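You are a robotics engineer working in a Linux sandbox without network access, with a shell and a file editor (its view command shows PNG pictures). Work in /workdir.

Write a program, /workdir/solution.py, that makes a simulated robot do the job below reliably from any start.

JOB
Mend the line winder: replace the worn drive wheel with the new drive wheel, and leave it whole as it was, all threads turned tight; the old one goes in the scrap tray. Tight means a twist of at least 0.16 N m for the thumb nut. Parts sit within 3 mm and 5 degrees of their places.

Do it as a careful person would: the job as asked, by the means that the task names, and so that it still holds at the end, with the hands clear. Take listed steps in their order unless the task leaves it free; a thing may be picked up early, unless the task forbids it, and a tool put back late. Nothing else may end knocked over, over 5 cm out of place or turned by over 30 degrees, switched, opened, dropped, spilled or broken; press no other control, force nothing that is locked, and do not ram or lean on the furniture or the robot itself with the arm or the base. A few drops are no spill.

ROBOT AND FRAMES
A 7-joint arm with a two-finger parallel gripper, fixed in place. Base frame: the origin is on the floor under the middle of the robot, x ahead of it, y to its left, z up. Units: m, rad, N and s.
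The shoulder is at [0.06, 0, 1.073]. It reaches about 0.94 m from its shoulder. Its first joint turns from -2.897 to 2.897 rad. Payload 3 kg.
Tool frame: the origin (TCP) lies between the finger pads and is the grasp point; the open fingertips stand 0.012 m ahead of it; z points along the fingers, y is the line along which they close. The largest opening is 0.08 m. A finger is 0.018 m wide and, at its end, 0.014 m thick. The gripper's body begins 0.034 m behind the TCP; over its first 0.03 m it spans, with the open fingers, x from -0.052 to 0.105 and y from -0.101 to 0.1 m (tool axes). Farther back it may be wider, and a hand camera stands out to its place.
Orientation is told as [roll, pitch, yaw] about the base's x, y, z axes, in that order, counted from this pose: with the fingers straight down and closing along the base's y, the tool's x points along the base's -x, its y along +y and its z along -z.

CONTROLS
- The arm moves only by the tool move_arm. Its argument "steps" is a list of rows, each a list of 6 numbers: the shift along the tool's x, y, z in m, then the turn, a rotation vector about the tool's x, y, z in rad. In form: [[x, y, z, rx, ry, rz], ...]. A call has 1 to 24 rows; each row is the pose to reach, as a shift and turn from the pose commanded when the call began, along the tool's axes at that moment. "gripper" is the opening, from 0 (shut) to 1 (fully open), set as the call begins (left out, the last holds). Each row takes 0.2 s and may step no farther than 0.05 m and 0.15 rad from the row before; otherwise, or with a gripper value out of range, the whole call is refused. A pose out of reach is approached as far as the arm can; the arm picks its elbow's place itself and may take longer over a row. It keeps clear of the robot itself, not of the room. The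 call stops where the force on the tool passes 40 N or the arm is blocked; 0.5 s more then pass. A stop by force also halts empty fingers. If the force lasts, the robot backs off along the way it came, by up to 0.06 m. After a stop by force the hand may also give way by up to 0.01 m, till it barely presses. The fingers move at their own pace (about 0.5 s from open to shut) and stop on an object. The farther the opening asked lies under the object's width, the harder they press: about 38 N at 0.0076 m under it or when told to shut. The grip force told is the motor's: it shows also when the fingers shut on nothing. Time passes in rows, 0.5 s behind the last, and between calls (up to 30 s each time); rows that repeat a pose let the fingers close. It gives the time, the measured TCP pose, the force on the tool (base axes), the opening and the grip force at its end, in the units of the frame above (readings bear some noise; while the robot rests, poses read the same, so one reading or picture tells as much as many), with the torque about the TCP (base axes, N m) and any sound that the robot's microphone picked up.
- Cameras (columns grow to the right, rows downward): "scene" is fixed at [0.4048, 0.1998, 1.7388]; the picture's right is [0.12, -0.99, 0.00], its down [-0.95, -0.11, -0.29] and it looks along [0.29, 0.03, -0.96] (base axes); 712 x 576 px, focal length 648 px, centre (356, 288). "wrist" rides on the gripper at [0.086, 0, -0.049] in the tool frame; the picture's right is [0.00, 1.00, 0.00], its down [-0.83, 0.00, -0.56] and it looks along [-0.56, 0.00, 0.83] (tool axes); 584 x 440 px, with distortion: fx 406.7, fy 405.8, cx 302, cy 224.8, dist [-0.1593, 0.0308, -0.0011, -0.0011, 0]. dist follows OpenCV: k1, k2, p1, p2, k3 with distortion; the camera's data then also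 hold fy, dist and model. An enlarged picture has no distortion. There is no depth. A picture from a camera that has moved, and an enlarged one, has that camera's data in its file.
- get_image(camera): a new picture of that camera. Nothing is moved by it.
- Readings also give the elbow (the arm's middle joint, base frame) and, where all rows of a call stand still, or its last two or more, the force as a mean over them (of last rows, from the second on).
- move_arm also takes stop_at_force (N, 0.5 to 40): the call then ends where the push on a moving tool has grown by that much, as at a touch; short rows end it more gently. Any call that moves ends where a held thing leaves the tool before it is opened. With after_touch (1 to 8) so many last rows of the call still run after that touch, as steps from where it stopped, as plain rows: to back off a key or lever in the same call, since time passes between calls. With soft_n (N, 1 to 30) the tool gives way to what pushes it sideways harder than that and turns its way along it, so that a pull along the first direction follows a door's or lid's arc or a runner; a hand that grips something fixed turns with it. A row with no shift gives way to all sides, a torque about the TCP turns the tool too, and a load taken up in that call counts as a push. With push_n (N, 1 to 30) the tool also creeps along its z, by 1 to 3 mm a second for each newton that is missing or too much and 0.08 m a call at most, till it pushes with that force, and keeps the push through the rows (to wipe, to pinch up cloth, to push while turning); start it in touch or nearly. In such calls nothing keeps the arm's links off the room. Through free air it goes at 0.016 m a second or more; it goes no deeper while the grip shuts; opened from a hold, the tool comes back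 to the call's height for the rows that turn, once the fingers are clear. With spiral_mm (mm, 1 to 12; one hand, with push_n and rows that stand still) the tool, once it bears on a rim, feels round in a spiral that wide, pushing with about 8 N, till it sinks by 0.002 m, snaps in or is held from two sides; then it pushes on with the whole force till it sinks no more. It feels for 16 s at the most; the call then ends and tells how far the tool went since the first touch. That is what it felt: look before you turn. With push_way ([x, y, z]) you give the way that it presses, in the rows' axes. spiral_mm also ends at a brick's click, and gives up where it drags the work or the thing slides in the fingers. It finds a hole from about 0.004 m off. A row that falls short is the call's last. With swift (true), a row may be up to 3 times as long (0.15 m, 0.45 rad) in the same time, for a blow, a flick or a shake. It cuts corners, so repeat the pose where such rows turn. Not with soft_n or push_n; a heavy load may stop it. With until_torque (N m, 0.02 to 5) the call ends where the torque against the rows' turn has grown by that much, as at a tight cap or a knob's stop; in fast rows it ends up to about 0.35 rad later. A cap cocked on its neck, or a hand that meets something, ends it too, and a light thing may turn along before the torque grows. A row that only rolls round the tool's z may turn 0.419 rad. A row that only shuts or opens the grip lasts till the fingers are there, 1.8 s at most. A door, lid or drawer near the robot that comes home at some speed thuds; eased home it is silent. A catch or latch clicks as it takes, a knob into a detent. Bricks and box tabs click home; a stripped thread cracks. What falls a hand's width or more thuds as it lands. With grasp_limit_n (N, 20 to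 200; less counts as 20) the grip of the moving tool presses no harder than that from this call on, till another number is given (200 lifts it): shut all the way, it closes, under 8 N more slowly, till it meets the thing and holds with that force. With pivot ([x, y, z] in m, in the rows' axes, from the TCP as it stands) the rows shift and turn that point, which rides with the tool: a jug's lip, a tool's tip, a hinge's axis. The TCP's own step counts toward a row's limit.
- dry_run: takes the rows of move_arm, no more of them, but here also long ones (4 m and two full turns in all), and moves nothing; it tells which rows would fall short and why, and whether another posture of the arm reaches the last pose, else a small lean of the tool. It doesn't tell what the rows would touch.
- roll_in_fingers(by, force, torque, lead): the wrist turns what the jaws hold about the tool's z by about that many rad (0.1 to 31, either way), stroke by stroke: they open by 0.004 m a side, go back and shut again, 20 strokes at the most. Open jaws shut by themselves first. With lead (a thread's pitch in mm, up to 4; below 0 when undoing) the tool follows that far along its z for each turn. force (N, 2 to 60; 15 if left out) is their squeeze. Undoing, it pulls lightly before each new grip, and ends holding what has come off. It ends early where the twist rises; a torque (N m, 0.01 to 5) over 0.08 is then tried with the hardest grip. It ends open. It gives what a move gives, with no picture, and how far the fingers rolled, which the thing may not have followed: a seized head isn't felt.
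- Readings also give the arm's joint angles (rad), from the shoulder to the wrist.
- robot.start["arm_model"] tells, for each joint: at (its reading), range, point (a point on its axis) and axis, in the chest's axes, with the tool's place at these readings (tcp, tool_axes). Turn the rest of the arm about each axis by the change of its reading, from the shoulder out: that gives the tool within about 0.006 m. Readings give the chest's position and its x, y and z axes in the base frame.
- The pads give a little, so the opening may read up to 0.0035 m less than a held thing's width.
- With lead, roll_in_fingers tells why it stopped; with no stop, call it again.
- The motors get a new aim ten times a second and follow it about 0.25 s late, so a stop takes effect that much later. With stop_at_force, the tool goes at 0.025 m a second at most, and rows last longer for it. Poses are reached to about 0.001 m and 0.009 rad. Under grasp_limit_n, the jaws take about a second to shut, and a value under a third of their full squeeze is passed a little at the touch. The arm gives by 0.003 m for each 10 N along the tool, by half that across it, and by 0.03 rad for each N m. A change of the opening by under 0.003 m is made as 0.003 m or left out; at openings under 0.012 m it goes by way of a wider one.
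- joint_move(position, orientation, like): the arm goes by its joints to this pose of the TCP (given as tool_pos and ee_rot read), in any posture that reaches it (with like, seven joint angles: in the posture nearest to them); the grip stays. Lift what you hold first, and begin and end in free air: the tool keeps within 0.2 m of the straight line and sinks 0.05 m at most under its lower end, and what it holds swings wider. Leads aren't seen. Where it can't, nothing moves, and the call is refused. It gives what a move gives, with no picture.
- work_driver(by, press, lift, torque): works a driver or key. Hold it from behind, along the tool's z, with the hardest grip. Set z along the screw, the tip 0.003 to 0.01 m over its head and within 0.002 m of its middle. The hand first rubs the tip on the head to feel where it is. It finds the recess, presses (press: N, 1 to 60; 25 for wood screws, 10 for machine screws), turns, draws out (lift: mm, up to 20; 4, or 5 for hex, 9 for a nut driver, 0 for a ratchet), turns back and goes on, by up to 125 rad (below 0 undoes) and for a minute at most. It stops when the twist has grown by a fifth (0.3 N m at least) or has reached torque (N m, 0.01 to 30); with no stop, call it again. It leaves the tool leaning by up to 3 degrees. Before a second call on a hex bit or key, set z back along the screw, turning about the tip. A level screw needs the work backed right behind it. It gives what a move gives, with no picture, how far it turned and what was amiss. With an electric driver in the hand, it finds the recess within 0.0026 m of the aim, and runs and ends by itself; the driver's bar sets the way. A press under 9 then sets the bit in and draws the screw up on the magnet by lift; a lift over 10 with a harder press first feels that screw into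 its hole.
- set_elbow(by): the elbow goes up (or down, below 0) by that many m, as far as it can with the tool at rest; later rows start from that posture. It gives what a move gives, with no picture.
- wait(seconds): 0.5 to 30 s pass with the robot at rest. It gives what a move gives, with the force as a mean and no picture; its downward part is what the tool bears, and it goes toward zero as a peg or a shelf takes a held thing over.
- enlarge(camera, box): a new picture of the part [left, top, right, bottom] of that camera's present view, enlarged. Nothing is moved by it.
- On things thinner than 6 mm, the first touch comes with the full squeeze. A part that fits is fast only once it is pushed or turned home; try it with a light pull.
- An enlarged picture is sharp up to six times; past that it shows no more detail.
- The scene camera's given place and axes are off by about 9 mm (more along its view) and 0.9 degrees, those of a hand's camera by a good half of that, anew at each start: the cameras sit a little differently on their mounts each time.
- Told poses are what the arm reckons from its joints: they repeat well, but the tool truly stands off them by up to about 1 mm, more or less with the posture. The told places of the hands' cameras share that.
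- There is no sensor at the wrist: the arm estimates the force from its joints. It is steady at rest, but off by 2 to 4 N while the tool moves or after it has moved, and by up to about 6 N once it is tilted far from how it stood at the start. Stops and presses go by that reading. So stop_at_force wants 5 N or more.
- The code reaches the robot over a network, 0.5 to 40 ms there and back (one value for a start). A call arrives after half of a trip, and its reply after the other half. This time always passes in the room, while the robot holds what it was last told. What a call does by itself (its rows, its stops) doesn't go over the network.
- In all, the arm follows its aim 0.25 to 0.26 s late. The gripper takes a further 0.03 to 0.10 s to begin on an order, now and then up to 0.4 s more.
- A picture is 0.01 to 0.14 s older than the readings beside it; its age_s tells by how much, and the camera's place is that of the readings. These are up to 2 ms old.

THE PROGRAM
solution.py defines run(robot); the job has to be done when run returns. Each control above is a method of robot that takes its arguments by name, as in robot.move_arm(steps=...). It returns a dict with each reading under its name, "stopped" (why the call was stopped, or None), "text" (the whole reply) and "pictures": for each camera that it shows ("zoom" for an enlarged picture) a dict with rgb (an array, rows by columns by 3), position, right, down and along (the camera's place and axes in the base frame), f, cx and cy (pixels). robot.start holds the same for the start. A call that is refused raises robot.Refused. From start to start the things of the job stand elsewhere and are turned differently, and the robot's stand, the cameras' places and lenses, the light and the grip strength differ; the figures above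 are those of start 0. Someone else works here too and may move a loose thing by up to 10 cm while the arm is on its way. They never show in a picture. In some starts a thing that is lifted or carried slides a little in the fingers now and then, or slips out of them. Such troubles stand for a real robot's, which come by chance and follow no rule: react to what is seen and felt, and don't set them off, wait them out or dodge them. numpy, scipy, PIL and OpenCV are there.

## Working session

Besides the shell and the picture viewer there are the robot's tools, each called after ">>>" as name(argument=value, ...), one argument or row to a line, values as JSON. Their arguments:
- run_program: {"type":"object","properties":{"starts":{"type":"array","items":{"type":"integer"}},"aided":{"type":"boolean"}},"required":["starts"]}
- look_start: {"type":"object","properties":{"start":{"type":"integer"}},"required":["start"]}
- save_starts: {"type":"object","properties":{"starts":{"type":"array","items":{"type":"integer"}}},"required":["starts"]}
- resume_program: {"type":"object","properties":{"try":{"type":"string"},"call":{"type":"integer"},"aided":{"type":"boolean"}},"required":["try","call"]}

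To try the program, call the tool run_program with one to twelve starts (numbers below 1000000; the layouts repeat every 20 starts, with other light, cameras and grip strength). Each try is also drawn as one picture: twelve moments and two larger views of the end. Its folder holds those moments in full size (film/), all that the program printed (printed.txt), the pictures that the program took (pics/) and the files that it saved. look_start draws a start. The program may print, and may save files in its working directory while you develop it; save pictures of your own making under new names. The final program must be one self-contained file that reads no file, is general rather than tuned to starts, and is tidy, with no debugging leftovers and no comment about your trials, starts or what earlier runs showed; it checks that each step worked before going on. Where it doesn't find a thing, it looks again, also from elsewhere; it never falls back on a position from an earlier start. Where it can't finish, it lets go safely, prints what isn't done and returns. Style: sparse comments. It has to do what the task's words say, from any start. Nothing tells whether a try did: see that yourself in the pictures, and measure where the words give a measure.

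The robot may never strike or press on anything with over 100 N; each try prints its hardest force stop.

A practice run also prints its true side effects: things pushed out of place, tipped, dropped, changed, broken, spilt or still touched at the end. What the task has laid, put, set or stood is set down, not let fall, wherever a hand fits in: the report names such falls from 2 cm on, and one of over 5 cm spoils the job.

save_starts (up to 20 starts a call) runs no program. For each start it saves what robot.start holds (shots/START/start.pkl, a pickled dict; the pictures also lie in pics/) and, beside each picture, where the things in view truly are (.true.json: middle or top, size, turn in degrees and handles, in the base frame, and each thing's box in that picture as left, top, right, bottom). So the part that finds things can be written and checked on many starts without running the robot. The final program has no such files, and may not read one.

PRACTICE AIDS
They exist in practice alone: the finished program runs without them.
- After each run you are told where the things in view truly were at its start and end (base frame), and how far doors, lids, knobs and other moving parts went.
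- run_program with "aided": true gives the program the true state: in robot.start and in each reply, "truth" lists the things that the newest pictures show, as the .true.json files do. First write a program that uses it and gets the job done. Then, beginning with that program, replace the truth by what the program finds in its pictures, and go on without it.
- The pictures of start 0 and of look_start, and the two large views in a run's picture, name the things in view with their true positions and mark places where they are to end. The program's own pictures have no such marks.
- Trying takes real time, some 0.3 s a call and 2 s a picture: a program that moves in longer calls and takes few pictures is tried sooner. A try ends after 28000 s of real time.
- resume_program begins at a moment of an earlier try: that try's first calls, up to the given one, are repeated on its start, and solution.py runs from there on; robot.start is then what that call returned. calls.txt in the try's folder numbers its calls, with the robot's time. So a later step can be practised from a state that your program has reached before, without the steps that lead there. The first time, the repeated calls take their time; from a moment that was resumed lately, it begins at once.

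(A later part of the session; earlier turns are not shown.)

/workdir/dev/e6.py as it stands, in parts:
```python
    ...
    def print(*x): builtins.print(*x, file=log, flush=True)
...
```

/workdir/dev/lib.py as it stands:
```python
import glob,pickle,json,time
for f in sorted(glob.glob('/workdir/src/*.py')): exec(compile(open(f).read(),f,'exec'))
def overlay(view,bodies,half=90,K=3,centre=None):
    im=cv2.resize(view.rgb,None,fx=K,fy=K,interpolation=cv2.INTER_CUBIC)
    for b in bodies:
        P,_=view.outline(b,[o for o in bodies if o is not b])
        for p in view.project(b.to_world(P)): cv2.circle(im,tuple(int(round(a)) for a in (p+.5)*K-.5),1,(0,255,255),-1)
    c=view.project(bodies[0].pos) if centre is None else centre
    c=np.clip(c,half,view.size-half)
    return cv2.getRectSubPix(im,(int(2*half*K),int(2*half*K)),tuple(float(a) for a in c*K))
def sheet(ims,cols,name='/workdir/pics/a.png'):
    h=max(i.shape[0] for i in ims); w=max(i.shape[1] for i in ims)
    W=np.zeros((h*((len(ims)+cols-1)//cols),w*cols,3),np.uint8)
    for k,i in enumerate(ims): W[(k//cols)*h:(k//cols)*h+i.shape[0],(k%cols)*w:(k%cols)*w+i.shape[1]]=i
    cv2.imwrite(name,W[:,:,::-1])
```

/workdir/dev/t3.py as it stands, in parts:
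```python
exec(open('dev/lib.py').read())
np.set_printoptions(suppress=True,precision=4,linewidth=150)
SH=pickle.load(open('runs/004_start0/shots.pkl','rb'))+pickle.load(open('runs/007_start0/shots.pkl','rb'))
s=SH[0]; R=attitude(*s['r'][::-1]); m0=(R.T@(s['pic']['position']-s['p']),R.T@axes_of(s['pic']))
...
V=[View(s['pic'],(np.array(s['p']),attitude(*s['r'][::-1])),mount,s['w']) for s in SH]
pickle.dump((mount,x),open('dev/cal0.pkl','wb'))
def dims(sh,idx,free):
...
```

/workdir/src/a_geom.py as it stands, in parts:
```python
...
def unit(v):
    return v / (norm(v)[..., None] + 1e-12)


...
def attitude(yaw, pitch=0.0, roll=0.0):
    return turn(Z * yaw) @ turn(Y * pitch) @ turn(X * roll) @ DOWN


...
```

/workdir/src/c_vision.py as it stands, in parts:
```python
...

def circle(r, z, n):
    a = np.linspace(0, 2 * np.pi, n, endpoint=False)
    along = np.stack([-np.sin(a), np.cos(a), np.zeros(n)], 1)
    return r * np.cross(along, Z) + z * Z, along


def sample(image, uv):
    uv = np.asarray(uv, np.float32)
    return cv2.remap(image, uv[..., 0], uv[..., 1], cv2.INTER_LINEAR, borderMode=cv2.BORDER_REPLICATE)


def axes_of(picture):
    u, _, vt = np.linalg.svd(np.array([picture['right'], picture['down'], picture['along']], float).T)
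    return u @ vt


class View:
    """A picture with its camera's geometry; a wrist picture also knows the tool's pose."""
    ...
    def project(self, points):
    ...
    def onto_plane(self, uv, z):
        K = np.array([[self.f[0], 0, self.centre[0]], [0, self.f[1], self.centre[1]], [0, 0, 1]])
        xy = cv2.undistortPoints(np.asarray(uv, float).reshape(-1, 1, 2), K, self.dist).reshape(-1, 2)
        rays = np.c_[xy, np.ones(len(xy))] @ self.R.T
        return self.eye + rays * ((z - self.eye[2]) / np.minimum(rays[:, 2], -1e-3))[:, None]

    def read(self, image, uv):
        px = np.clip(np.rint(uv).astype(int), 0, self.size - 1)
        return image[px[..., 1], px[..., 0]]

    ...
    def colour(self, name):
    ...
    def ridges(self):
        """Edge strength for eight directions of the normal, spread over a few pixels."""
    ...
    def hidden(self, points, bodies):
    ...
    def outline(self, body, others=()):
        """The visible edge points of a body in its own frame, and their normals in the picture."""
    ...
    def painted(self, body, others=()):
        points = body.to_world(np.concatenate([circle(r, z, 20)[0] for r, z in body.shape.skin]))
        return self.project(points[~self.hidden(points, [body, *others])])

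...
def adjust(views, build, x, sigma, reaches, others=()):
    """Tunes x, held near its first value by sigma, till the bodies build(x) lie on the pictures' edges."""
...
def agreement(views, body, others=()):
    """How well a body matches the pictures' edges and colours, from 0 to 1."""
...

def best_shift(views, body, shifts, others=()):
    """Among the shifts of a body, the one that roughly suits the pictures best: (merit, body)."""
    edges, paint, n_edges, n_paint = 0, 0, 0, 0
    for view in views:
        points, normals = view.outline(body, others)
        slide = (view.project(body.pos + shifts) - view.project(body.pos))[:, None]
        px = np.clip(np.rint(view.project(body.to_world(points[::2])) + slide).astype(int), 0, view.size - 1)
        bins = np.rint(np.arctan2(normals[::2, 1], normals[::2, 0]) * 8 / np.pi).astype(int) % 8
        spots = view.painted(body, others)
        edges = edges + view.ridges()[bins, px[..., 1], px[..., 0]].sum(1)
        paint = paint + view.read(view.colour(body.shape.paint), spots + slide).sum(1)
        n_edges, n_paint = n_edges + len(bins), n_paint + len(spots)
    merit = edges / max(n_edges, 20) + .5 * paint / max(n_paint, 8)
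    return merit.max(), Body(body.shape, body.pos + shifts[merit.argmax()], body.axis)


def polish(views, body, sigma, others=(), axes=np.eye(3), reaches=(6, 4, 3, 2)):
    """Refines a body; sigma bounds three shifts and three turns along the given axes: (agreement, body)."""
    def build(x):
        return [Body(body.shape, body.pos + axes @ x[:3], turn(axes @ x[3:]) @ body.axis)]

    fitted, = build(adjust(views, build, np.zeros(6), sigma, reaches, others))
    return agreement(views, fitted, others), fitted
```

View /workdir/pics/a.png

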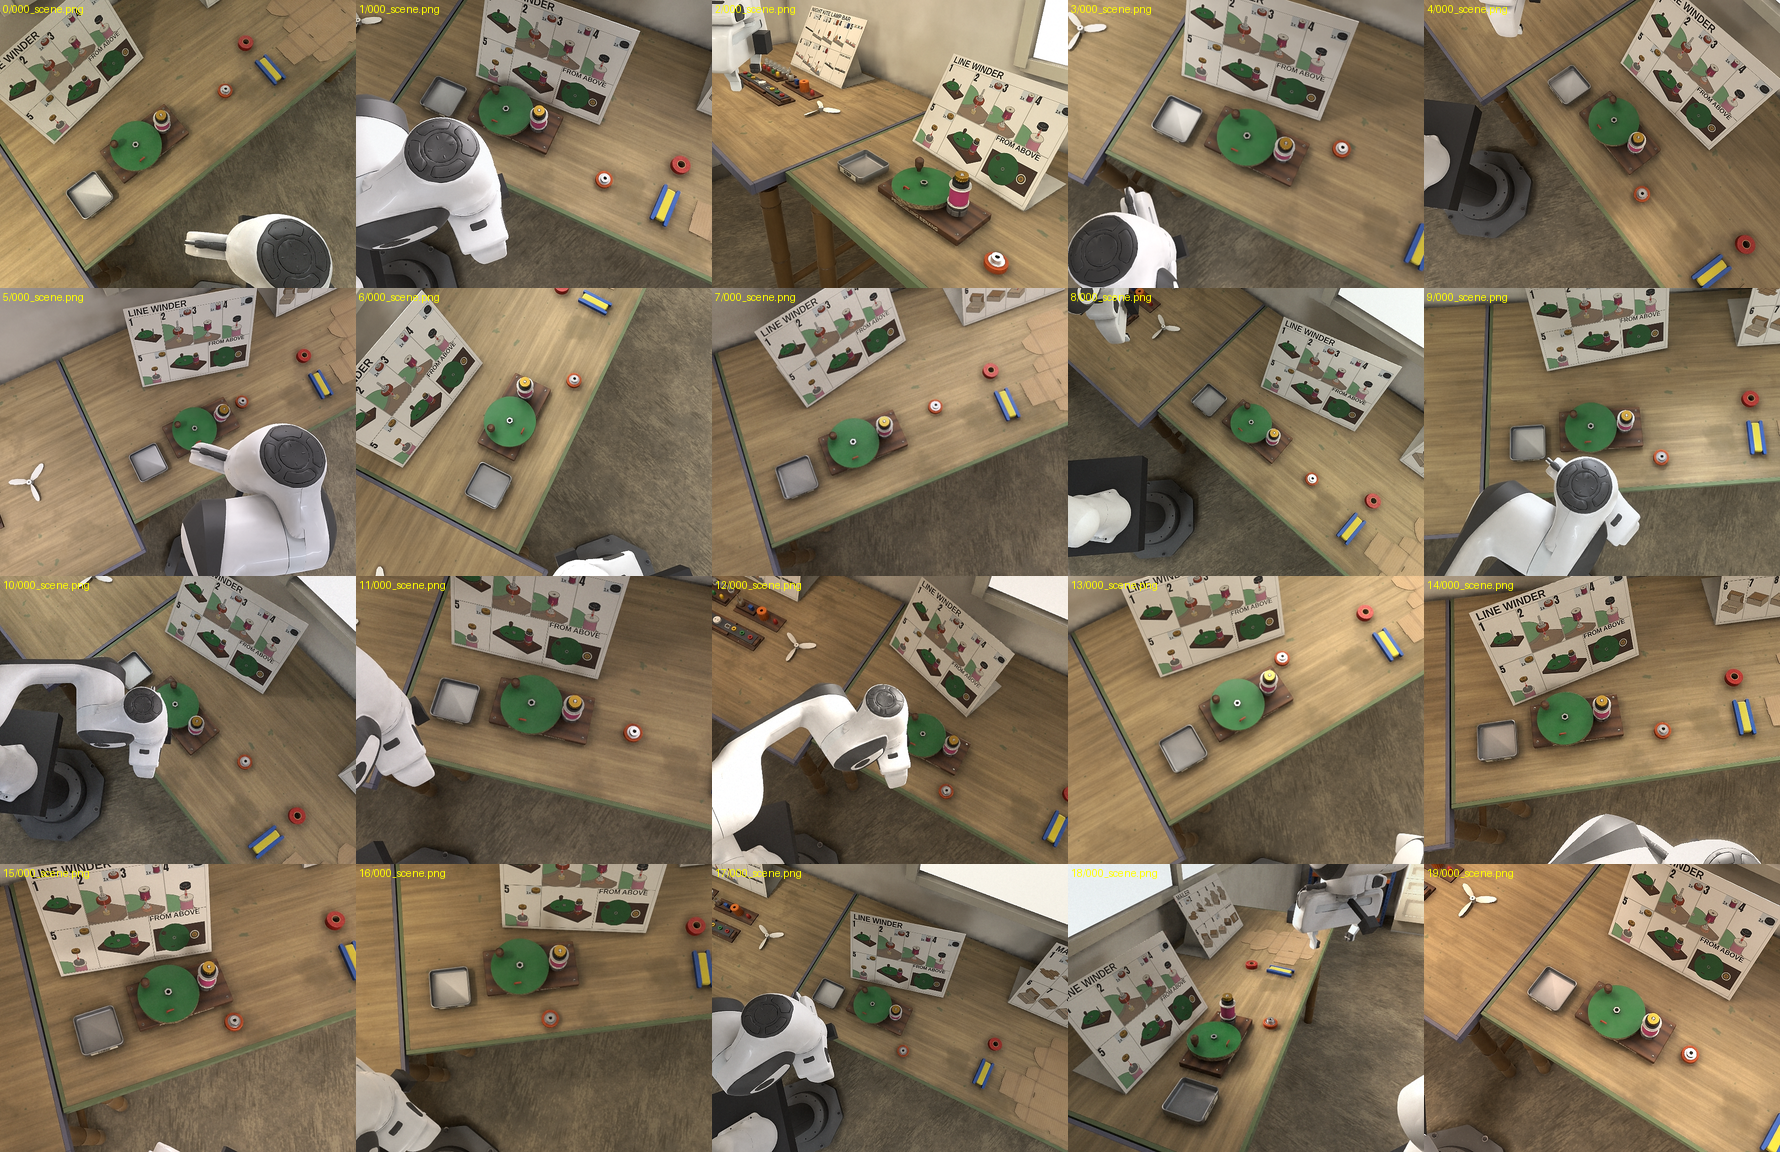

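View /workdir/pics/b.png

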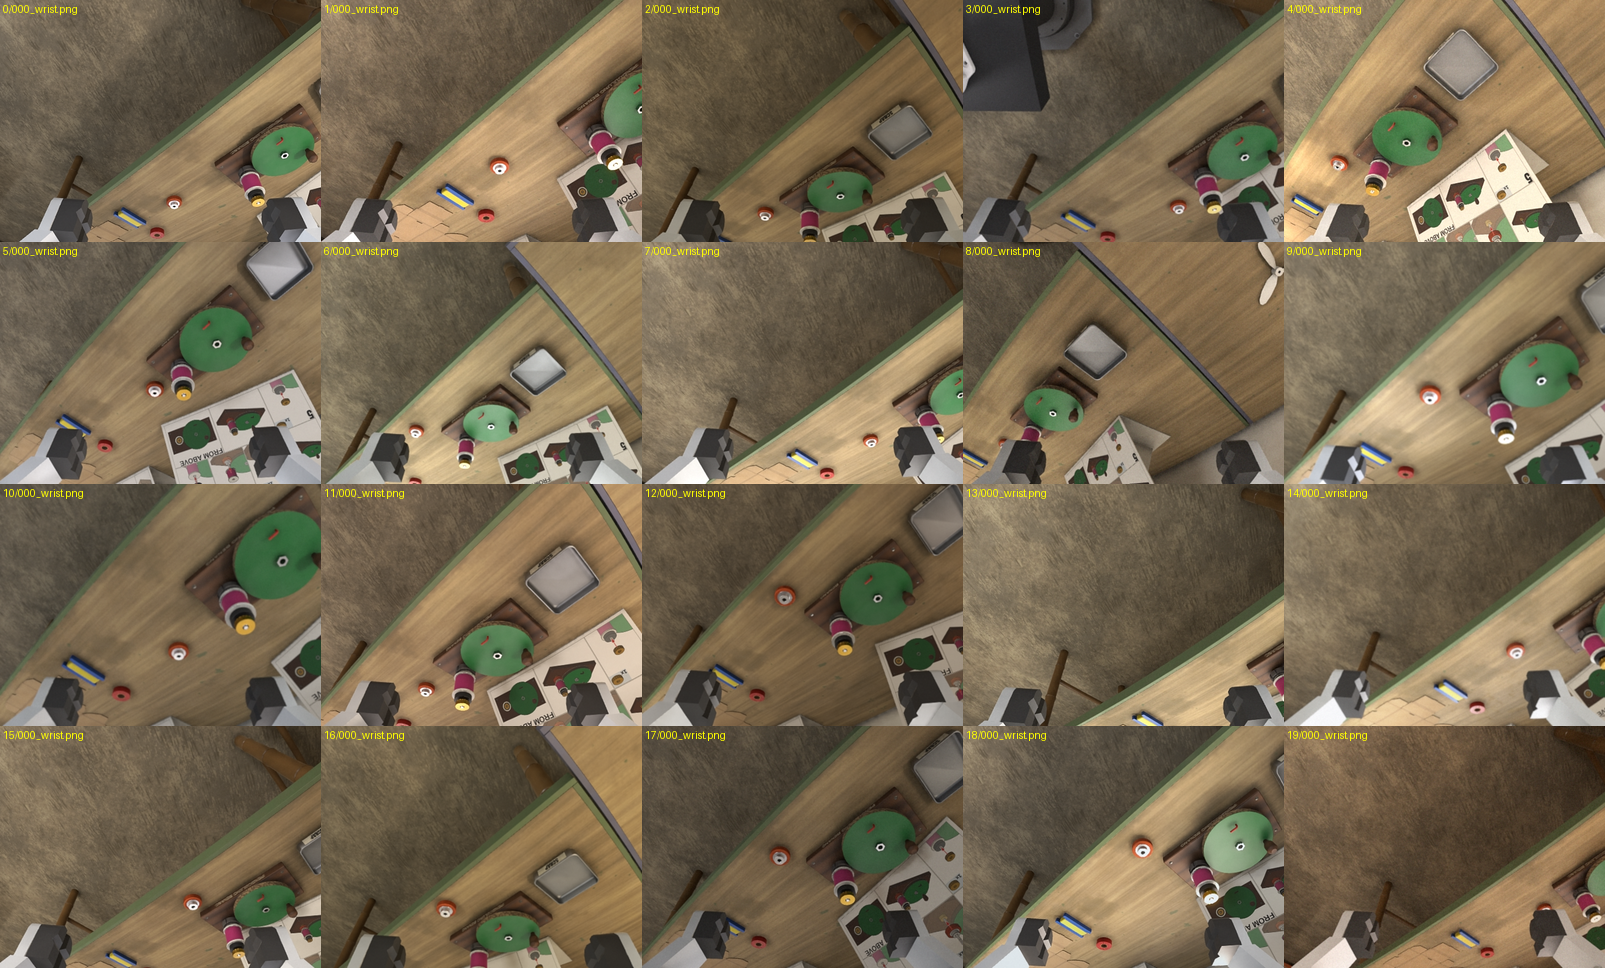

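```bash
cd /workdir; ls runs/007_start0/pics | head -8; df -h . | tail -1; python3 - <<'E'
import pickle,numpy as np
for i in range(20):
    s=pickle.load(open(f'shots/{i}/start.pkl','rb'))
    print(s['chest position'],np.round(s['arm_model']['joints'][1]['point'],3) if 'joints' in s['arm_model'] else '',end='; ')
print(); print(s['arm_model']); print(s['text']); print({k:(v if k!='rgb' else v.shape) for k,v in s['pictures']['wrist'].items()})
E
cat > dev/t4.py <<'E'
exec(open('dev/lib.py').read())
SH=pickle.load(open('runs/004_start0/shots.pkl','rb'))
mount,x=pickle.load(open('dev/cal0.pkl','rb'))
S=np.r_[x[6:8],x[8]];C=np.r_[x[9:11],x[8]];U=unit(C-S);W=np.cross(U,Z)
ims=[]
for i,z in ((0,.018),(37,.018),(34,.025),(28,.045)):
    s=SH[i]; v=View(s['pic'],(np.array(s['p']),attitude(*s['r'][::-1])),mount,s['w'])
    us=np.arange(.4,-.1,-.001*.7); vs=np.arange(.15,-.22,-.001*.7)
    P=S+us[None,:,None]*U+vs[:,None,None]*W+z*Z
    im=sample(v.rgb,v.project(P)).copy()
    for k,u in enumerate(np.arange(-.1,.4,.05)):
        c=int((.4-u)/.0007); cv2.line(im,(c,0),(c,12),(0,255,255)); cv2.putText(im,'%.2f'%u,(c-12,24),0,.35,(0,255,255))
        for w in np.arange(-.2,.15,.05): cv2.circle(im,(c,int((.15-w)/.0007)),1,(0,255,255),-1)
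    for w in np.arange(-.2,.15,.05): cv2.putText(im,'%.2f'%w,(2,int((.15-w)/.0007)+3),0,.35,(0,255,255))
    ims.append(im)
sheet(ims,2)
E
python3 dev/t4.py
```

```text
143_wrist.json
143_wrist.png
148_wrist.json
148_wrist.png
154_wrist.json
154_wrist.png
159_wrist.json
159_wrist.png
/dev/vda        252G  1.7G   80G   3% /
[0.0001, -0.0001, 1.073] ; [-0.0001, -0.0001, 1.0732] ; [-0.0001, -0.0, 1.0728] ; [-0.0002, 0.0001, 1.073] ; [-0.0002, 0.0001, 1.073] ; [-0.0, 0.0, 1.0731] ; [0.0, 0.0, 1.0729] ; [-0.0, -0.0001, 1.073] ; [-0.0001, 0.0, 1.073] ; [-0.0, 0.0001, 1.0729] ; [0.0002, 0.0002, 1.0729] ; [-0.0001, -0.0001, 1.073] ; [0.0, -0.0001, 1.0729] ; [0.0, 0.0001, 1.073] ; [0.0, -0.0001, 1.073] ; [-0.0001, -0.0001, 1.073] ; [0.0001, -0.0, 1.0729] ; [-0.0, -0.0002, 1.0729] ; [0.0, -0.0001, 1.0731] ; [0.0, 0.0001, 1.073] ; 
{'at': [-0.34854, -0.47578, -0.03124, 2.32687, -0.01484, 1.28788, -0.3742], 'range': [[-2.86234, 2.86234], [-1.72788, 1.72788], [-2.86234, 2.86234], [0.10472, 3.03687], [-2.86234, 2.86234], [-0.57596, 3.12414], [-3.64774, 2.07694]], 'point': [[0.06, 0.0, 0.0], [0.06, 0.0, 0.0], [-0.076, 0.0494, 0.2809], [-0.008, 0.022, 0.3187], [0.3565, -0.1217, 0.2917], [0.3565, -0.1217, 0.2917], [0.4388, -0.1538, 0.1849]], 'axis': [[0.0, 0.0, 1.0], [0.3415, 0.9399, 0.0], [-0.4305, 0.1564, 0.8889], [0.3674, 0.9299, 0.0143], [0.8952, -0.3494, -0.2767], [0.3637, 0.9315, 0.0001], [0.0024, -0.0009, -1.0]], 'slides': [False, False, False, False, False, False, False], 'tcp': [0.439, -0.1538, 0.0849], 'tool_axes': [[-1.0, -0.002, -0.0024], [-0.002, 1.0, -0.0009], [0.0024, -0.0009, -1.0]]}
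time_s: 0.0
tool_pos: [0.4391, -0.1537, 1.1578]
ee_rot: [0.0, -0.002, 0.002]
contact_force: [0.0, 0.0, 0.0]
ft_torque: [0.0, 0.0, 0.0]
grip_width: 0.08
grasp_force: 0.0
joint angles: [-0.349, -0.476, -0.031, 2.327, -0.014, 1.288, -0.374]
elbow: [-0.008, 0.022, 1.392]
chest position: [0.0, 0.0001, 1.073]
chest axes: [[1.0, 0.0, 0.0], [0.0, 1.0, 0.0], [0.0, 0.0, 1.0]]
{'position': array([ 0.3544, -0.1546,  1.2052]), 'right': array([-0.0034,  1.    , -0.0017]), 'down': array([0.826 , 0.0038, 0.5636]), 'along': array([ 5.636e-01,  6.000e-04, -8.261e-01]), 'f': 406.7, 'cx': 302.0, 'cy': 224.8, 'fy': 405.8, 'dist': array([-0.1593,  0.0308, -0.0011, -0.0011,  0.    ]), 'model': 'radial', 'age_s': 0.042, 'rgb': (440, 584, 3)}
```

View /workdir/pics/a.png

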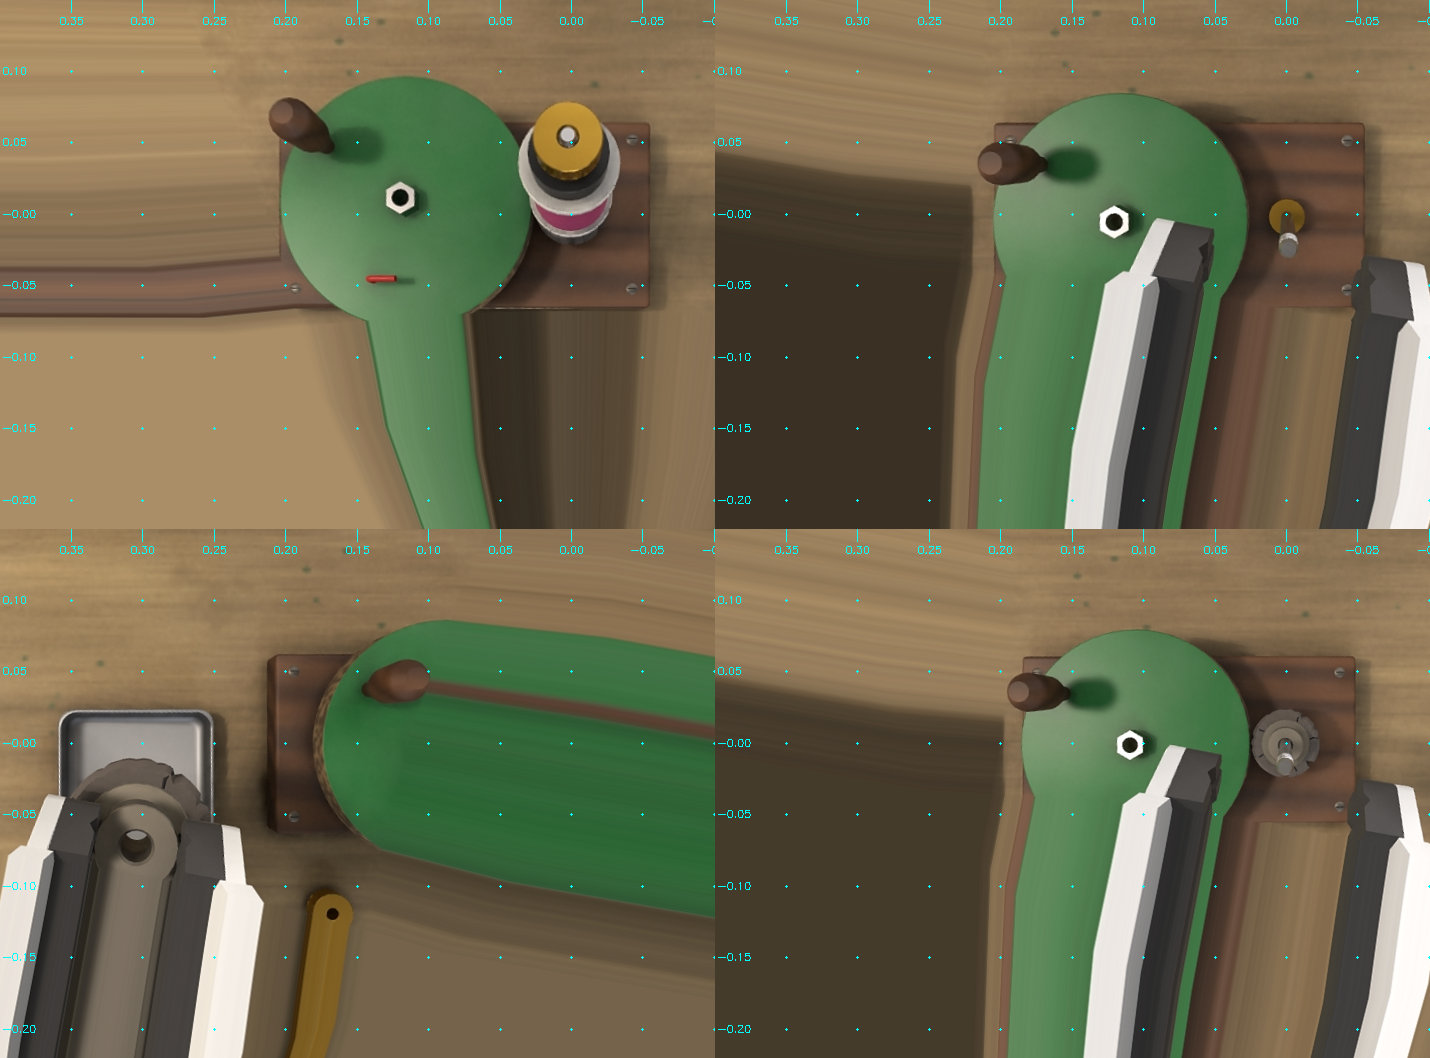

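```bash
cd /workdir; cp -r src dev/src_old; cat > src/a_geom.py <<'E'
"""Mend the line winder: swap its drive wheel, rebuild the stack and tighten the thumb nut."""
import itertools
from dataclasses import dataclass, field

import cv2
import numpy as np
from scipy import ndimage
from scipy.optimize import least_squares
from scipy.spatial.transform import Rotation

X, Y, Z = np.eye(3)
DOWN = np.diag([-1.0, 1.0, -1.0])
SHOULDER = np.array([0.06, 0.0, 1.073])
YAW_MIDDLE, YAW_SWING = .785, 2.72      # the wrist's range, counted from the arm's bearing
rad = np.radians


class Trouble(Exception):
    """The job cannot go on."""


class Slipped(Exception):
    """The held part has left the fingers."""


class Blocked(Exception):
    """A step did not go as planned and may be tried anew."""


# ---------------------------------------------------------------- geometry

def norm(v):
    return np.sqrt((v * v).sum(-1))


def unit(v):
    return v / (norm(v)[..., None] + 1e-12)


def flat(v):
    return v * np.array([1.0, 1.0, 0.0])


def heading(a):
    return np.stack([np.cos(a), np.sin(a), np.zeros_like(a)], -1)


def bearing(v):
    return np.arctan2(v[..., 1], v[..., 0])


def around(n):
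    return np.arange(n) * 2 * np.pi / n


def span(half, step):
    return np.arange(-round(half / step), round(half / step) + 1) * step


def grid(*axes):
    return np.stack(np.meshgrid(*axes, indexing='ij'), -1).reshape(-1, len(axes)).astype(float)


def turn(w):
    return cv2.Rodrigues(np.asarray(w, float))[0]


def tilt_of(axis):
    return np.arccos(np.clip(axis[..., 2], -1, 1))


def frame_on(axis):
    side = np.array([-axis[1], axis[0], 0.0])
    return turn((unit(side) if norm(side) > 1e-9 else X) * tilt_of(axis))


def attitude(angles):
    """The tool's axes for [yaw, pitch, roll]."""
    return Rotation.from_euler('ZYX', angles).as_matrix() @ DOWN


def pose_of(p, R):
    """[x, y, z, yaw, pitch, roll], with the yaw on the branch that the wrist can turn to."""
    angles = Rotation.from_matrix(R @ DOWN).as_euler('ZYX')
    lowest = bearing(p - SHOULDER) + YAW_MIDDLE - np.pi
    angles[..., 0] = (angles[..., 0] - lowest) % (2 * np.pi) + lowest
    return np.concatenate([p, angles], -1)


def shifted(pose, by):
    return pose + np.r_[by, 0, 0, 0]
E
cat > src/b_shapes.py <<'E'


# ---------------------------------------------------------------- the machine

@dataclass(eq=False)
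class Shape:
    """A body of revolution; heights count from its underside."""
    name: str
    solids: list                                # (radius, from, to)
    rings: list = field(default_factory=list)   # (radius, height) of its edges
    paint: str = ''
    skin: list = field(default_factory=list)    # (radius, height) where the paint shows
    seat: float = 0.0                           # underside above the bench when assembled
    hold: tuple = ()                            # height of the TCP and width, in the working grip
    waist: tuple = ()                           # middle and width of the part to grip when it has toppled
    lean: float = 0.0                           # pitch of the tool in the working grip
    two_way: bool = False                       # both ends are alike

    @property
    def height(self):
        return max(s[2] for s in self.solids)

    @property
    def radius(self):
        return max(s[0] for s in self.solids)


@dataclass
class Body:
    """A shape with the place of its middle and the direction of its axis."""
    shape: Shape
    pos: np.ndarray
    axis: np.ndarray = field(default_factory=Z.copy)

    @property
    def foot(self):
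        return self.pos - self.axis * self.shape.height / 2

    @property
    def lowest(self):
        side = np.sin(tilt_of(self.axis))
        return self.foot[2] + min(z * self.axis[2] - r * side for r, *ends in self.shape.solids for z in ends)

    @property
    def upright(self):
        return tilt_of(self.axis) < rad(10)

    @property
    def hull(self):
        return self.to_world(np.concatenate([circle(r, z, 16)[0] for r, *ends in self.shape.solids for z in ends]))

    def to_world(self, points):
        return self.foot + points @ frame_on(self.axis).T

    def to_own(self, points):
        return (points - self.foot) @ frame_on(self.axis)

    def moved(self, p, R=np.eye(3)):
        return Body(self.shape, p + R @ self.pos, R @ self.axis)

    def seen_from(self, p, R):
        return Body(self.shape, R.T @ (self.pos - p), R.T @ self.axis)

    def set_on(self, z):
        return self.moved(Z * (z - self.lowest))

    def gap(self, points):
        own = self.to_own(points)
        out = norm(own[..., :2])
        return np.min([outside(np.stack([out - r, abs(own[..., 2] - (a + b) / 2) - (b - a) / 2], -1))
                       for r, a, b in self.shape.solids], 0)


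@dataclass
class Box:
    pos: np.ndarray
    R: np.ndarray
    size: np.ndarray

    def gap(self, points):
        return outside(abs((points - self.pos) @ self.R) - self.size / 2)


def outside(excess):
    return norm(np.maximum(excess, 0)) + np.minimum(excess.max(-1), 0)


def circle(r, z, n):
    return r * heading(around(n)) + z * Z, heading(around(n) + np.pi / 2)


def standing(shape, base):
    """The shape as it sits in the assembled winder, over the given point of the bench."""
    return Body(shape, base + Z * (shape.seat + shape.height / 2))


# The spindle stands far above spool and wheel: the tool leans, so that it passes between palm and camera.
LEAN = rad(43)
NUT = Shape('thumb nut', [(.009, 0, .004), (.0149, .004, .014)],
            [(.0149, .0042), (.0149, .0138), (.0044, .014), (.009, .0002), (.0044, 0)],
            'gold', [(.01, .014), (.015, .009), (.012, .004)], .118, (.014, .029), (.009, .029))
DISC = Shape('clamp disc', [(.0187, 0, .012)], [(.0187, .0002), (.0187, .0118), (.0058, 0), (.0058, .012)],
             'black', [(.012, 0), (.012, .012), (.0188, .006)], .106, (.0135, .0365), (.006, .0365), two_way=True)
SPOOL = Shape('wound spool', [(.025, 0, .004), (.022, .004, .046), (.025, .046, .05)],
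              [(.025, .0003), (.025, .0037), (.025, .0463), (.025, .0497), (.022, .004), (.022, .046),
               (.006, 0), (.006, .05)],
              'magenta', [(.0221, .012), (.0221, .025), (.0221, .038)], .056, (.032, .0435), (.025, .0435),
              LEAN, two_way=True)
NEW, WORN = (Shape(name, [(.024, 0, .016), (.012, .016, .026)],
                   [(.024, .0015), (.024, .0145), (.0168, 0), (.0168, .016), (.012, .0255), (.0044, 0), (.0044, .025)],
                   paint, [(.02, 0), (.02, .016), (.0241, .008)], .030, (.0325, .023), (.008, .047), LEAN)
             for name, paint in (('new drive wheel', 'orange'), ('worn drive wheel', 'dull')))
STACK = (WORN, SPOOL, DISC, NUT)
CRANK = Shape('crank disc', [(.08, 0, .016)], [(.08, .016)], 'green', [(.07, .016), (.03, .016)], .029)
SPINDLE = Shape('spindle', [(.012, 0, .030), (.004, .030, .134)])
KNOB = Shape('crank knob', [(.014, 0, .05)], seat=.045)
FITTINGS = Shape('hook and nut on the crank', [(.06, 0, .012)], seat=.045)
CRANK_GAP, KNOB_ARM = .105, .06
THREAD_START, THREAD_PITCH, TIGHT = .1255, 1.25, .16
BOARD_SIZE, BOARD_MIDDLE = np.array([.26, .13, .018]), .075
TRAY_WIDTH, TRAY_HEIGHT, TRAY_FLOOR = .11, .025, .004
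CARD_WIDTH, CARD_HEIGHT, CARD_LEAN = .42, .33, rad(36)
E
python3 - <<'E'
import re
s=open('/workdir/src/c_vision.py').read()
a=s.index('def circle'); b=s.index('def sample')
s=s[:a]+s[b:]
s=s[:s.index('def best_shift')]
s+='''def best_shift(views, body, shifts, others=()):
    """Among the shifts of a body, the one that roughly suits the pictures best: (merit, body)."""
    edges, paint, n_edges, n_paint = 0, 0, 0, 0
    for view in views:
        points, normals = (a[::2] for a in view.outline(body, others))
        slide = (view.project(body.pos + shifts) - view.project(body.pos))[:, None]
        px = np.clip(np.rint(view.project(body.to_world(points)) + slide).astype(int), 0, view.size - 1)
        bins = np.rint(bearing(normals) * 8 / np.pi).astype(int) % 8
        spots = view.painted(body, others)
        edges = edges + view.ridges()[bins, px[..., 1], px[..., 0]].sum(1)
        paint = paint + view.read(view.colour(body.shape.paint), spots + slide).sum(1)
        n_edges, n_paint = n_edges + len(bins), n_paint + len(spots)
    merit = edges / max(n_edges, 20) + .5 * paint / max(n_paint, 8)
    return merit.max(), body.moved(shifts[merit.argmax()])


def polish(views, body, sigma, others=(), axes=np.eye(3)):
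    """Refines a body; sigma bounds three shifts and three turns along the given axes: (agreement, body)."""
    def build(x):
        return [Body(body.shape, body.pos + axes @ x[:3], turn(axes @ x[3:]) @ body.axis)]

    fitted, = build(adjust(views, build, np.zeros(6), sigma, (6, 4, 3, 2), others))
    return agreement(views, fitted, others), fitted


def match(views, guesses, shifts, sigma, others=(), axes=np.eye(3), tries=3):
    """The guess that, shifted and refined, agrees best with the pictures: (agreement, body)."""
    rough = sorted((best_shift(views, guess, shifts, others) for guess in guesses), key=lambda m: -m[0])
    return max((polish(views, body, sigma, others, axes) for _, body in rough[:tries]), key=lambda m: m[0])


def share(views, points, colour, bodies=()):
    """For each point, the share of the pictures showing it that show this colour there; nan if none shows it."""
    row, hits, seen = points.reshape(-1, 3), 0, 0
    for view in views:
        shown = ~view.hidden(row, bodies)
        hits, seen = hits + (shown & view.read(view.colour(colour), view.project(row))), seen + shown
    return (hits / np.where(seen > 0, seen, np.nan)).reshape(points.shape[:-1])


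def find_crank(view):
    """The point of the bench under the green disc, from the disc's outline and size; or None."""
    mask = cv2.morphologyEx(view.colour('green').astype(np.uint8), cv2.MORPH_OPEN, np.ones((5, 5), np.uint8))
    contours, _ = cv2.findContours(mask, cv2.RETR_EXTERNAL, cv2.CHAIN_APPROX_NONE)
    chance, found = np.random.default_rng(0), []
    for contour in sorted(contours, key=cv2.contourArea)[-4:]:
        rim = view.onto_plane(contour, view.eye[2] - 1)
        triples = rim[chance.integers(len(rim), size=(300, 3)), :2]
        system = np.concatenate([2 * triples, np.ones((300, 3, 1))], -1)
        middles = (np.linalg.pinv(system) @ (triples ** 2).sum(-1, keepdims=True))[:, :2, 0]
        radii = norm(triples[:, 0] - middles) + 1e-6
        on_rim = abs(norm(rim[:, :2] - middles[:, None]) - radii[:, None]) < 1.5 / view.f[0]
        k = on_rim.sum(1).argmax()
        top = view.eye + np.r_[middles[k] - view.eye[:2], -1] * CRANK.radius / radii[k]
        if .5 < top[2] < 1.1:
            guess = standing(CRANK, top - Z * (CRANK.seat + CRANK.height))
            found.append(polish([view], guess, [.02, .02, .02, 1e-4, 1e-4, 1e-4]))
    score, crank = max(found, key=lambda m: m[0], default=(0, None))
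    return crank.foot - Z * CRANK.seat if score > .3 else None
'''
open('/workdir/src/c_vision.py','w').write(s)
E
cat > dev/t5.py <<'E'
exec(open('dev/lib.py').read())
np.set_printoptions(suppress=True,precision=3,linewidth=150)
U=np.array([-1,1,0])/2**.5
for i in range(20):
    s=pickle.load(open(f'shots/{i}/start.pkl','rb'))
    T={}
    for c in('scene','wrist'):
        for t in json.load(open(f'shots/{i}/pics/000_{c}.true.json'))['things']: T[t['name']]=t
    C=np.r_[T['wound spool']['centre'][:2],.74]+U*.105
    out=[]
    for c in('scene','wrist'):
        v=View(s['pictures'][c]); t=time.time(); r=find_crank(v)
        out.append(None if r is None else (r-C,round(agreement([v],standing(CRANK,r)),2)))
    print(i,*out,round(time.time()-t,2))
E
python3 dev/t5.py
```

```text
0 (array([ 0.011, -0.013,  0.   ]), np.float64(0.92)) (array([-0.   ,  0.009,  0.007]), np.float64(0.91)) 0.08
1 (array([-0.014,  0.006, -0.015]), np.float64(0.88)) (array([-0.006,  0.002,  0.003]), np.float64(0.92)) 0.11
2 (array([-0.011,  0.001, -0.024]), np.float64(0.72)) (array([-0.002,  0.005,  0.001]), np.float64(0.89)) 0.17
3 (array([ 0.   ,  0.024, -0.015]), np.float64(0.83)) (array([-0.004, -0.003,  0.011]), np.float64(0.91)) 0.06
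4 (array([-0.006,  0.01 , -0.006]), np.float64(0.87)) (array([0.004, 0.005, 0.003]), np.float64(0.94)) 0.13
5 (array([-0.005,  0.002,  0.006]), np.float64(0.88)) (array([-0.001,  0.   , -0.006]), np.float64(0.92)) 0.13
6 (array([ 0.003,  0.008, -0.004]), np.float64(0.99)) (array([ 0.009,  0.006, -0.002]), np.float64(0.88)) 0.08
7 (array([0.006, 0.005, 0.01 ]), np.float64(0.95)) (array([ 0.004,  0.006, -0.012]), np.float64(0.95)) 0.12
8 (array([ 0.002, -0.008, -0.015]), np.float64(0.88)) (array([ 0.001, -0.006,  0.003]), np.float64(0.94)) 0.13
9 (array([0.012, 0.   , 0.002]), np.float64(0.89)) (array([-0.001,  0.003,  0.003]), np.float64(0.89)) 0.14
10 (array([-0.031,  0.006,  0.02 ]), np.float64(0.73)) (array([ 0.003, -0.001, -0.004]), np.float64(0.91)) 0.11
11 (array([ 0.002,  0.011, -0.002]), np.float64(0.85)) (array([ 0.004, -0.002, -0.   ]), np.float64(0.93)) 0.09
12 (array([-0.016, -0.024,  0.021]), np.float64(0.61)) (array([-0.006,  0.001,  0.   ]), np.float64(0.9)) 0.08
13 (array([ 0.007, -0.   ,  0.008]), np.float64(0.94)) None 0.04
14 (array([ 0.009,  0.013, -0.014]), np.float64(0.87)) (array([ 0.015,  0.012, -0.023]), np.float64(0.71)) 0.04
15 (array([-0.006,  0.007,  0.002]), np.float64(0.92)) (array([ 0.002, -0.003,  0.005]), np.float64(0.88)) 0.07
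16 (array([-0.001,  0.012,  0.   ]), np.float64(0.89)) (array([-0.   ,  0.006,  0.007]), np.float64(0.87)) 0.1
17 (array([-0.008, -0.014, -0.01 ]), np.float64(0.88)) (array([ 0.005, -0.002, -0.012]), np.float64(0.9)) 0.11
18 (array([ 0.004, -0.001, -0.01 ]), np.float64(0.96)) (array([ 0.012,  0.   , -0.01 ]), np.float64(0.95)) 0.13
19 (array([-0.001, -0.005, -0.006]), np.float64(0.84)) (array([ 0.007,  0.011, -0.016]), np.float64(0.9)) 0.05
```

```bash
cd /workdir; cat > src/d_arm.py <<'E'


# ---------------------------------------------------------------- the arm

def wrist_of(poses):
    """The middle of the wrist joint, and by how much the arm falls short of it."""
    z = attitude(poses[..., 3:])[..., 2]
    flange = poses[..., :3] - .207 * z
    home = SHOULDER - flange
    wrist = flange + .088 * unit(home - (home * z).sum(-1, keepdims=True) * z)
    return wrist, norm(wrist - SHOULDER) - .711


def within_reach(poses):
    poses = np.array(poses)
    for _ in range(3):
        poses[..., :3] -= unit(flat(poses[..., :3] - SHOULDER)) * np.maximum(wrist_of(poses)[1], 0)[..., None]
    return poses


def off_middle(poses):
    return abs(poses[..., 3] - bearing(poses[..., :3] - SHOULDER) - YAW_MIDDLE)


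def between(a, b, pace):
    n = int(max(norm(b[:3] - a[:3]) / pace, abs(b[3:] - a[3:]).sum() / .11)) + 1
    return a + (b - a) * np.arange(1, n + 1)[:, None] / n


def hand_balls(opening):
    """The hand as balls in the tool's frame: middles and radii."""
    finger = np.r_[grid((-.009, 0, .009), (0, .014), (.012, .002)), grid((-.0105, .0105), (.002, .026), (-.01, -.022))]
    finger = finger + Y * opening / 2
    camera = grid(*[(-.021, 0, .021)] * 3) @ [[-.56, 0, .83], [0, 1, 0], [-.83, 0, -.56]] + [.091, 0, -.068]
    points = np.r_[finger, finger * [1, -1, 1], camera, grid((-.019, 0, .019), span(.102, .0085), [-.034]),
                   grid((-.025, .025), span(.102, .017), (-.05, -.07, -.095)),
                   grid((-.056, -.043, -.03), span(.017, .0085), (-.043, -.063, -.082))]
    link = grid([0], [0], (-.13, -.17, -.21, -.26))
    return np.r_[points, link], np.r_[np.zeros(len(points)), np.full(len(link), .055)]


class Arm:
    def __init__(self, robot):
        self.robot, self.held, self.grip = robot, None, 0.0
        self.note(robot.start)
        camera = robot.start['pictures']['wrist']
        self.mount = self.R.T @ (camera['position'] - self.p), self.R.T @ axes_of(camera)

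    def note(self, reply):
        self.p, self.R = np.array(reply['tool_pos']), attitude(reply['ee_rot'][::-1])
        self.pose, self.width = pose_of(self.p, self.R), reply['grip_width']
        return reply['stopped'] or ''

    @property
    def load(self):
        return self.held.moved(self.p, self.R)

    def rows(self, poses):
        turns = Rotation.from_matrix(self.R.T @ attitude(poses[:, 3:])).as_rotvec()
        return np.c_[(poses[:, :3] - self.p) @ self.R, turns].tolist()

    def move(self, rows, **options):
        """Runs one call and tells whether it ended at a touch that was asked for."""
        stopped = self.note(self.robot.move_arm(steps=rows, **options))
        if self.held and ('left the tool' in stopped or self.width < self.grip - .006):
            raise Slipped
        if stopped and 'as was asked' not in stopped and 'spiral_mm' not in options:
            raise Blocked(stopped)
        return bool(stopped)

    def go(self, *poses, pace=.035, **options):
        path = np.concatenate([between(a, b, pace) for a, b in zip([self.pose, *poses], poses)])
        path = within_reach(path)
        for part in np.array_split(path, (len(path) + 23) // 24):
            if self.move(self.rows(part), **options):
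                return True
        return False

    def settle(self, pose):
        for _ in range(2):
            if norm(pose[:3] - self.p) > .0003:
                self.move(self.rows(between(self.pose, pose, .02)[[-1, -1]]))

    def rise(self, by, **options):
        return self.go(shifted(self.pose, Z * by), **options)

    def can_reach(self, *poses):
        path = np.concatenate([between(a, b, 1.0) for a, b in zip([self.pose, *poses], poses)])
        keep = np.unique(np.linspace(0, len(path) - 1, 12).round().astype(int))
        return self.robot.dry_run(steps=self.rows(within_reach(path[keep])))

    def open(self, width):
        self.held = None
        self.move([[0] * 6] * 2, gripper=float(min(width / .08, 1)))

    def shut(self):
        self.move([[0] * 6] * 3, gripper=0)
        self.grip = self.width

    def look(self):
        picture = self.robot.get_image(camera='wrist')['pictures']['wrist']
        return View(picture, (self.p, self.R), self.mount, self.width)

    def viewpoint(self, target, distance, yaw, pitch):
        """The pose from which the camera looks at the target."""
        R = attitude([yaw, pitch, 0])
        return within_reach(pose_of(target - R @ (self.mount[0] + distance * self.mount[1][:, 2]), R))
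E
cat > dev/s1.py <<'E'
import pickle
def run(robot):
    arm = Arm(robot); shots=[]
    log=open('log.txt','w')
    def look(tag):
        v=arm.look(); shots.append(dict(tag=tag,pose=arm.pose,w=arm.width,mount=arm.mount)); pickle.dump(shots,open('shots.pkl','wb')); return v
    crank=find_crank(View(robot.start['pictures']['scene']))
    def over(t):
        p=arm.viewpoint(t,.38,bearing(t-SHOULDER)+np.pi,rad(27))
        print(arm.can_reach(p)['text'][:400],file=log,flush=True)
        arm.go(np.r_[p[:2],max(arm.p[2],p[2]),p[3:]],p); print(p,arm.pose,file=log,flush=True); return look('over')
    v=over(crank); crank=find_crank(v)
    best=max(around(180),key=lambda a:sum(best_shift([v],standing(s,crank+CRANK_GAP*heading(a)),np.zeros((1,3)))[0] for s in (SPOOL,NUT)))
    u=-heading(best); S=crank-CRANK_GAP*u
    print(crank,S,file=log,flush=True)
    over(S+.3*u); over(S-.15*u)
    for yaw,pitch,h in ((3.1,.7,.07),(2.4,0,.04),(1.2,0,.10),(0,0,.04),(0,-.4,.06),(-1.3,.3,.09),(-1.3,0,.04)):
        p=pose_of(S+Z*(SPINDLE.height+h),attitude([bearing(S-SHOULDER)+yaw,pitch,0]))
        print(arm.can_reach(p)['text'][:400],file=log,flush=True)
        try: arm.go(p)
        except Blocked as e: print('BLOCKED',e,file=log,flush=True)
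        print(p,arm.pose,file=log,flush=True); look('cal')
    for p in ([.45,.1,.8,3.3,.75,0],[.95,.1,.8,0,0,0],[.7,.1,.8,0,.75,0],[.55,.1,.78,1.8,.75,0]):
        o=arm.can_reach(np.array(p)); print(p,o.keys(),o['stopped'],o['text'],file=log,flush=True)
E
cat src/*.py dev/s1.py > solution.py
```

```text
(no output)
```

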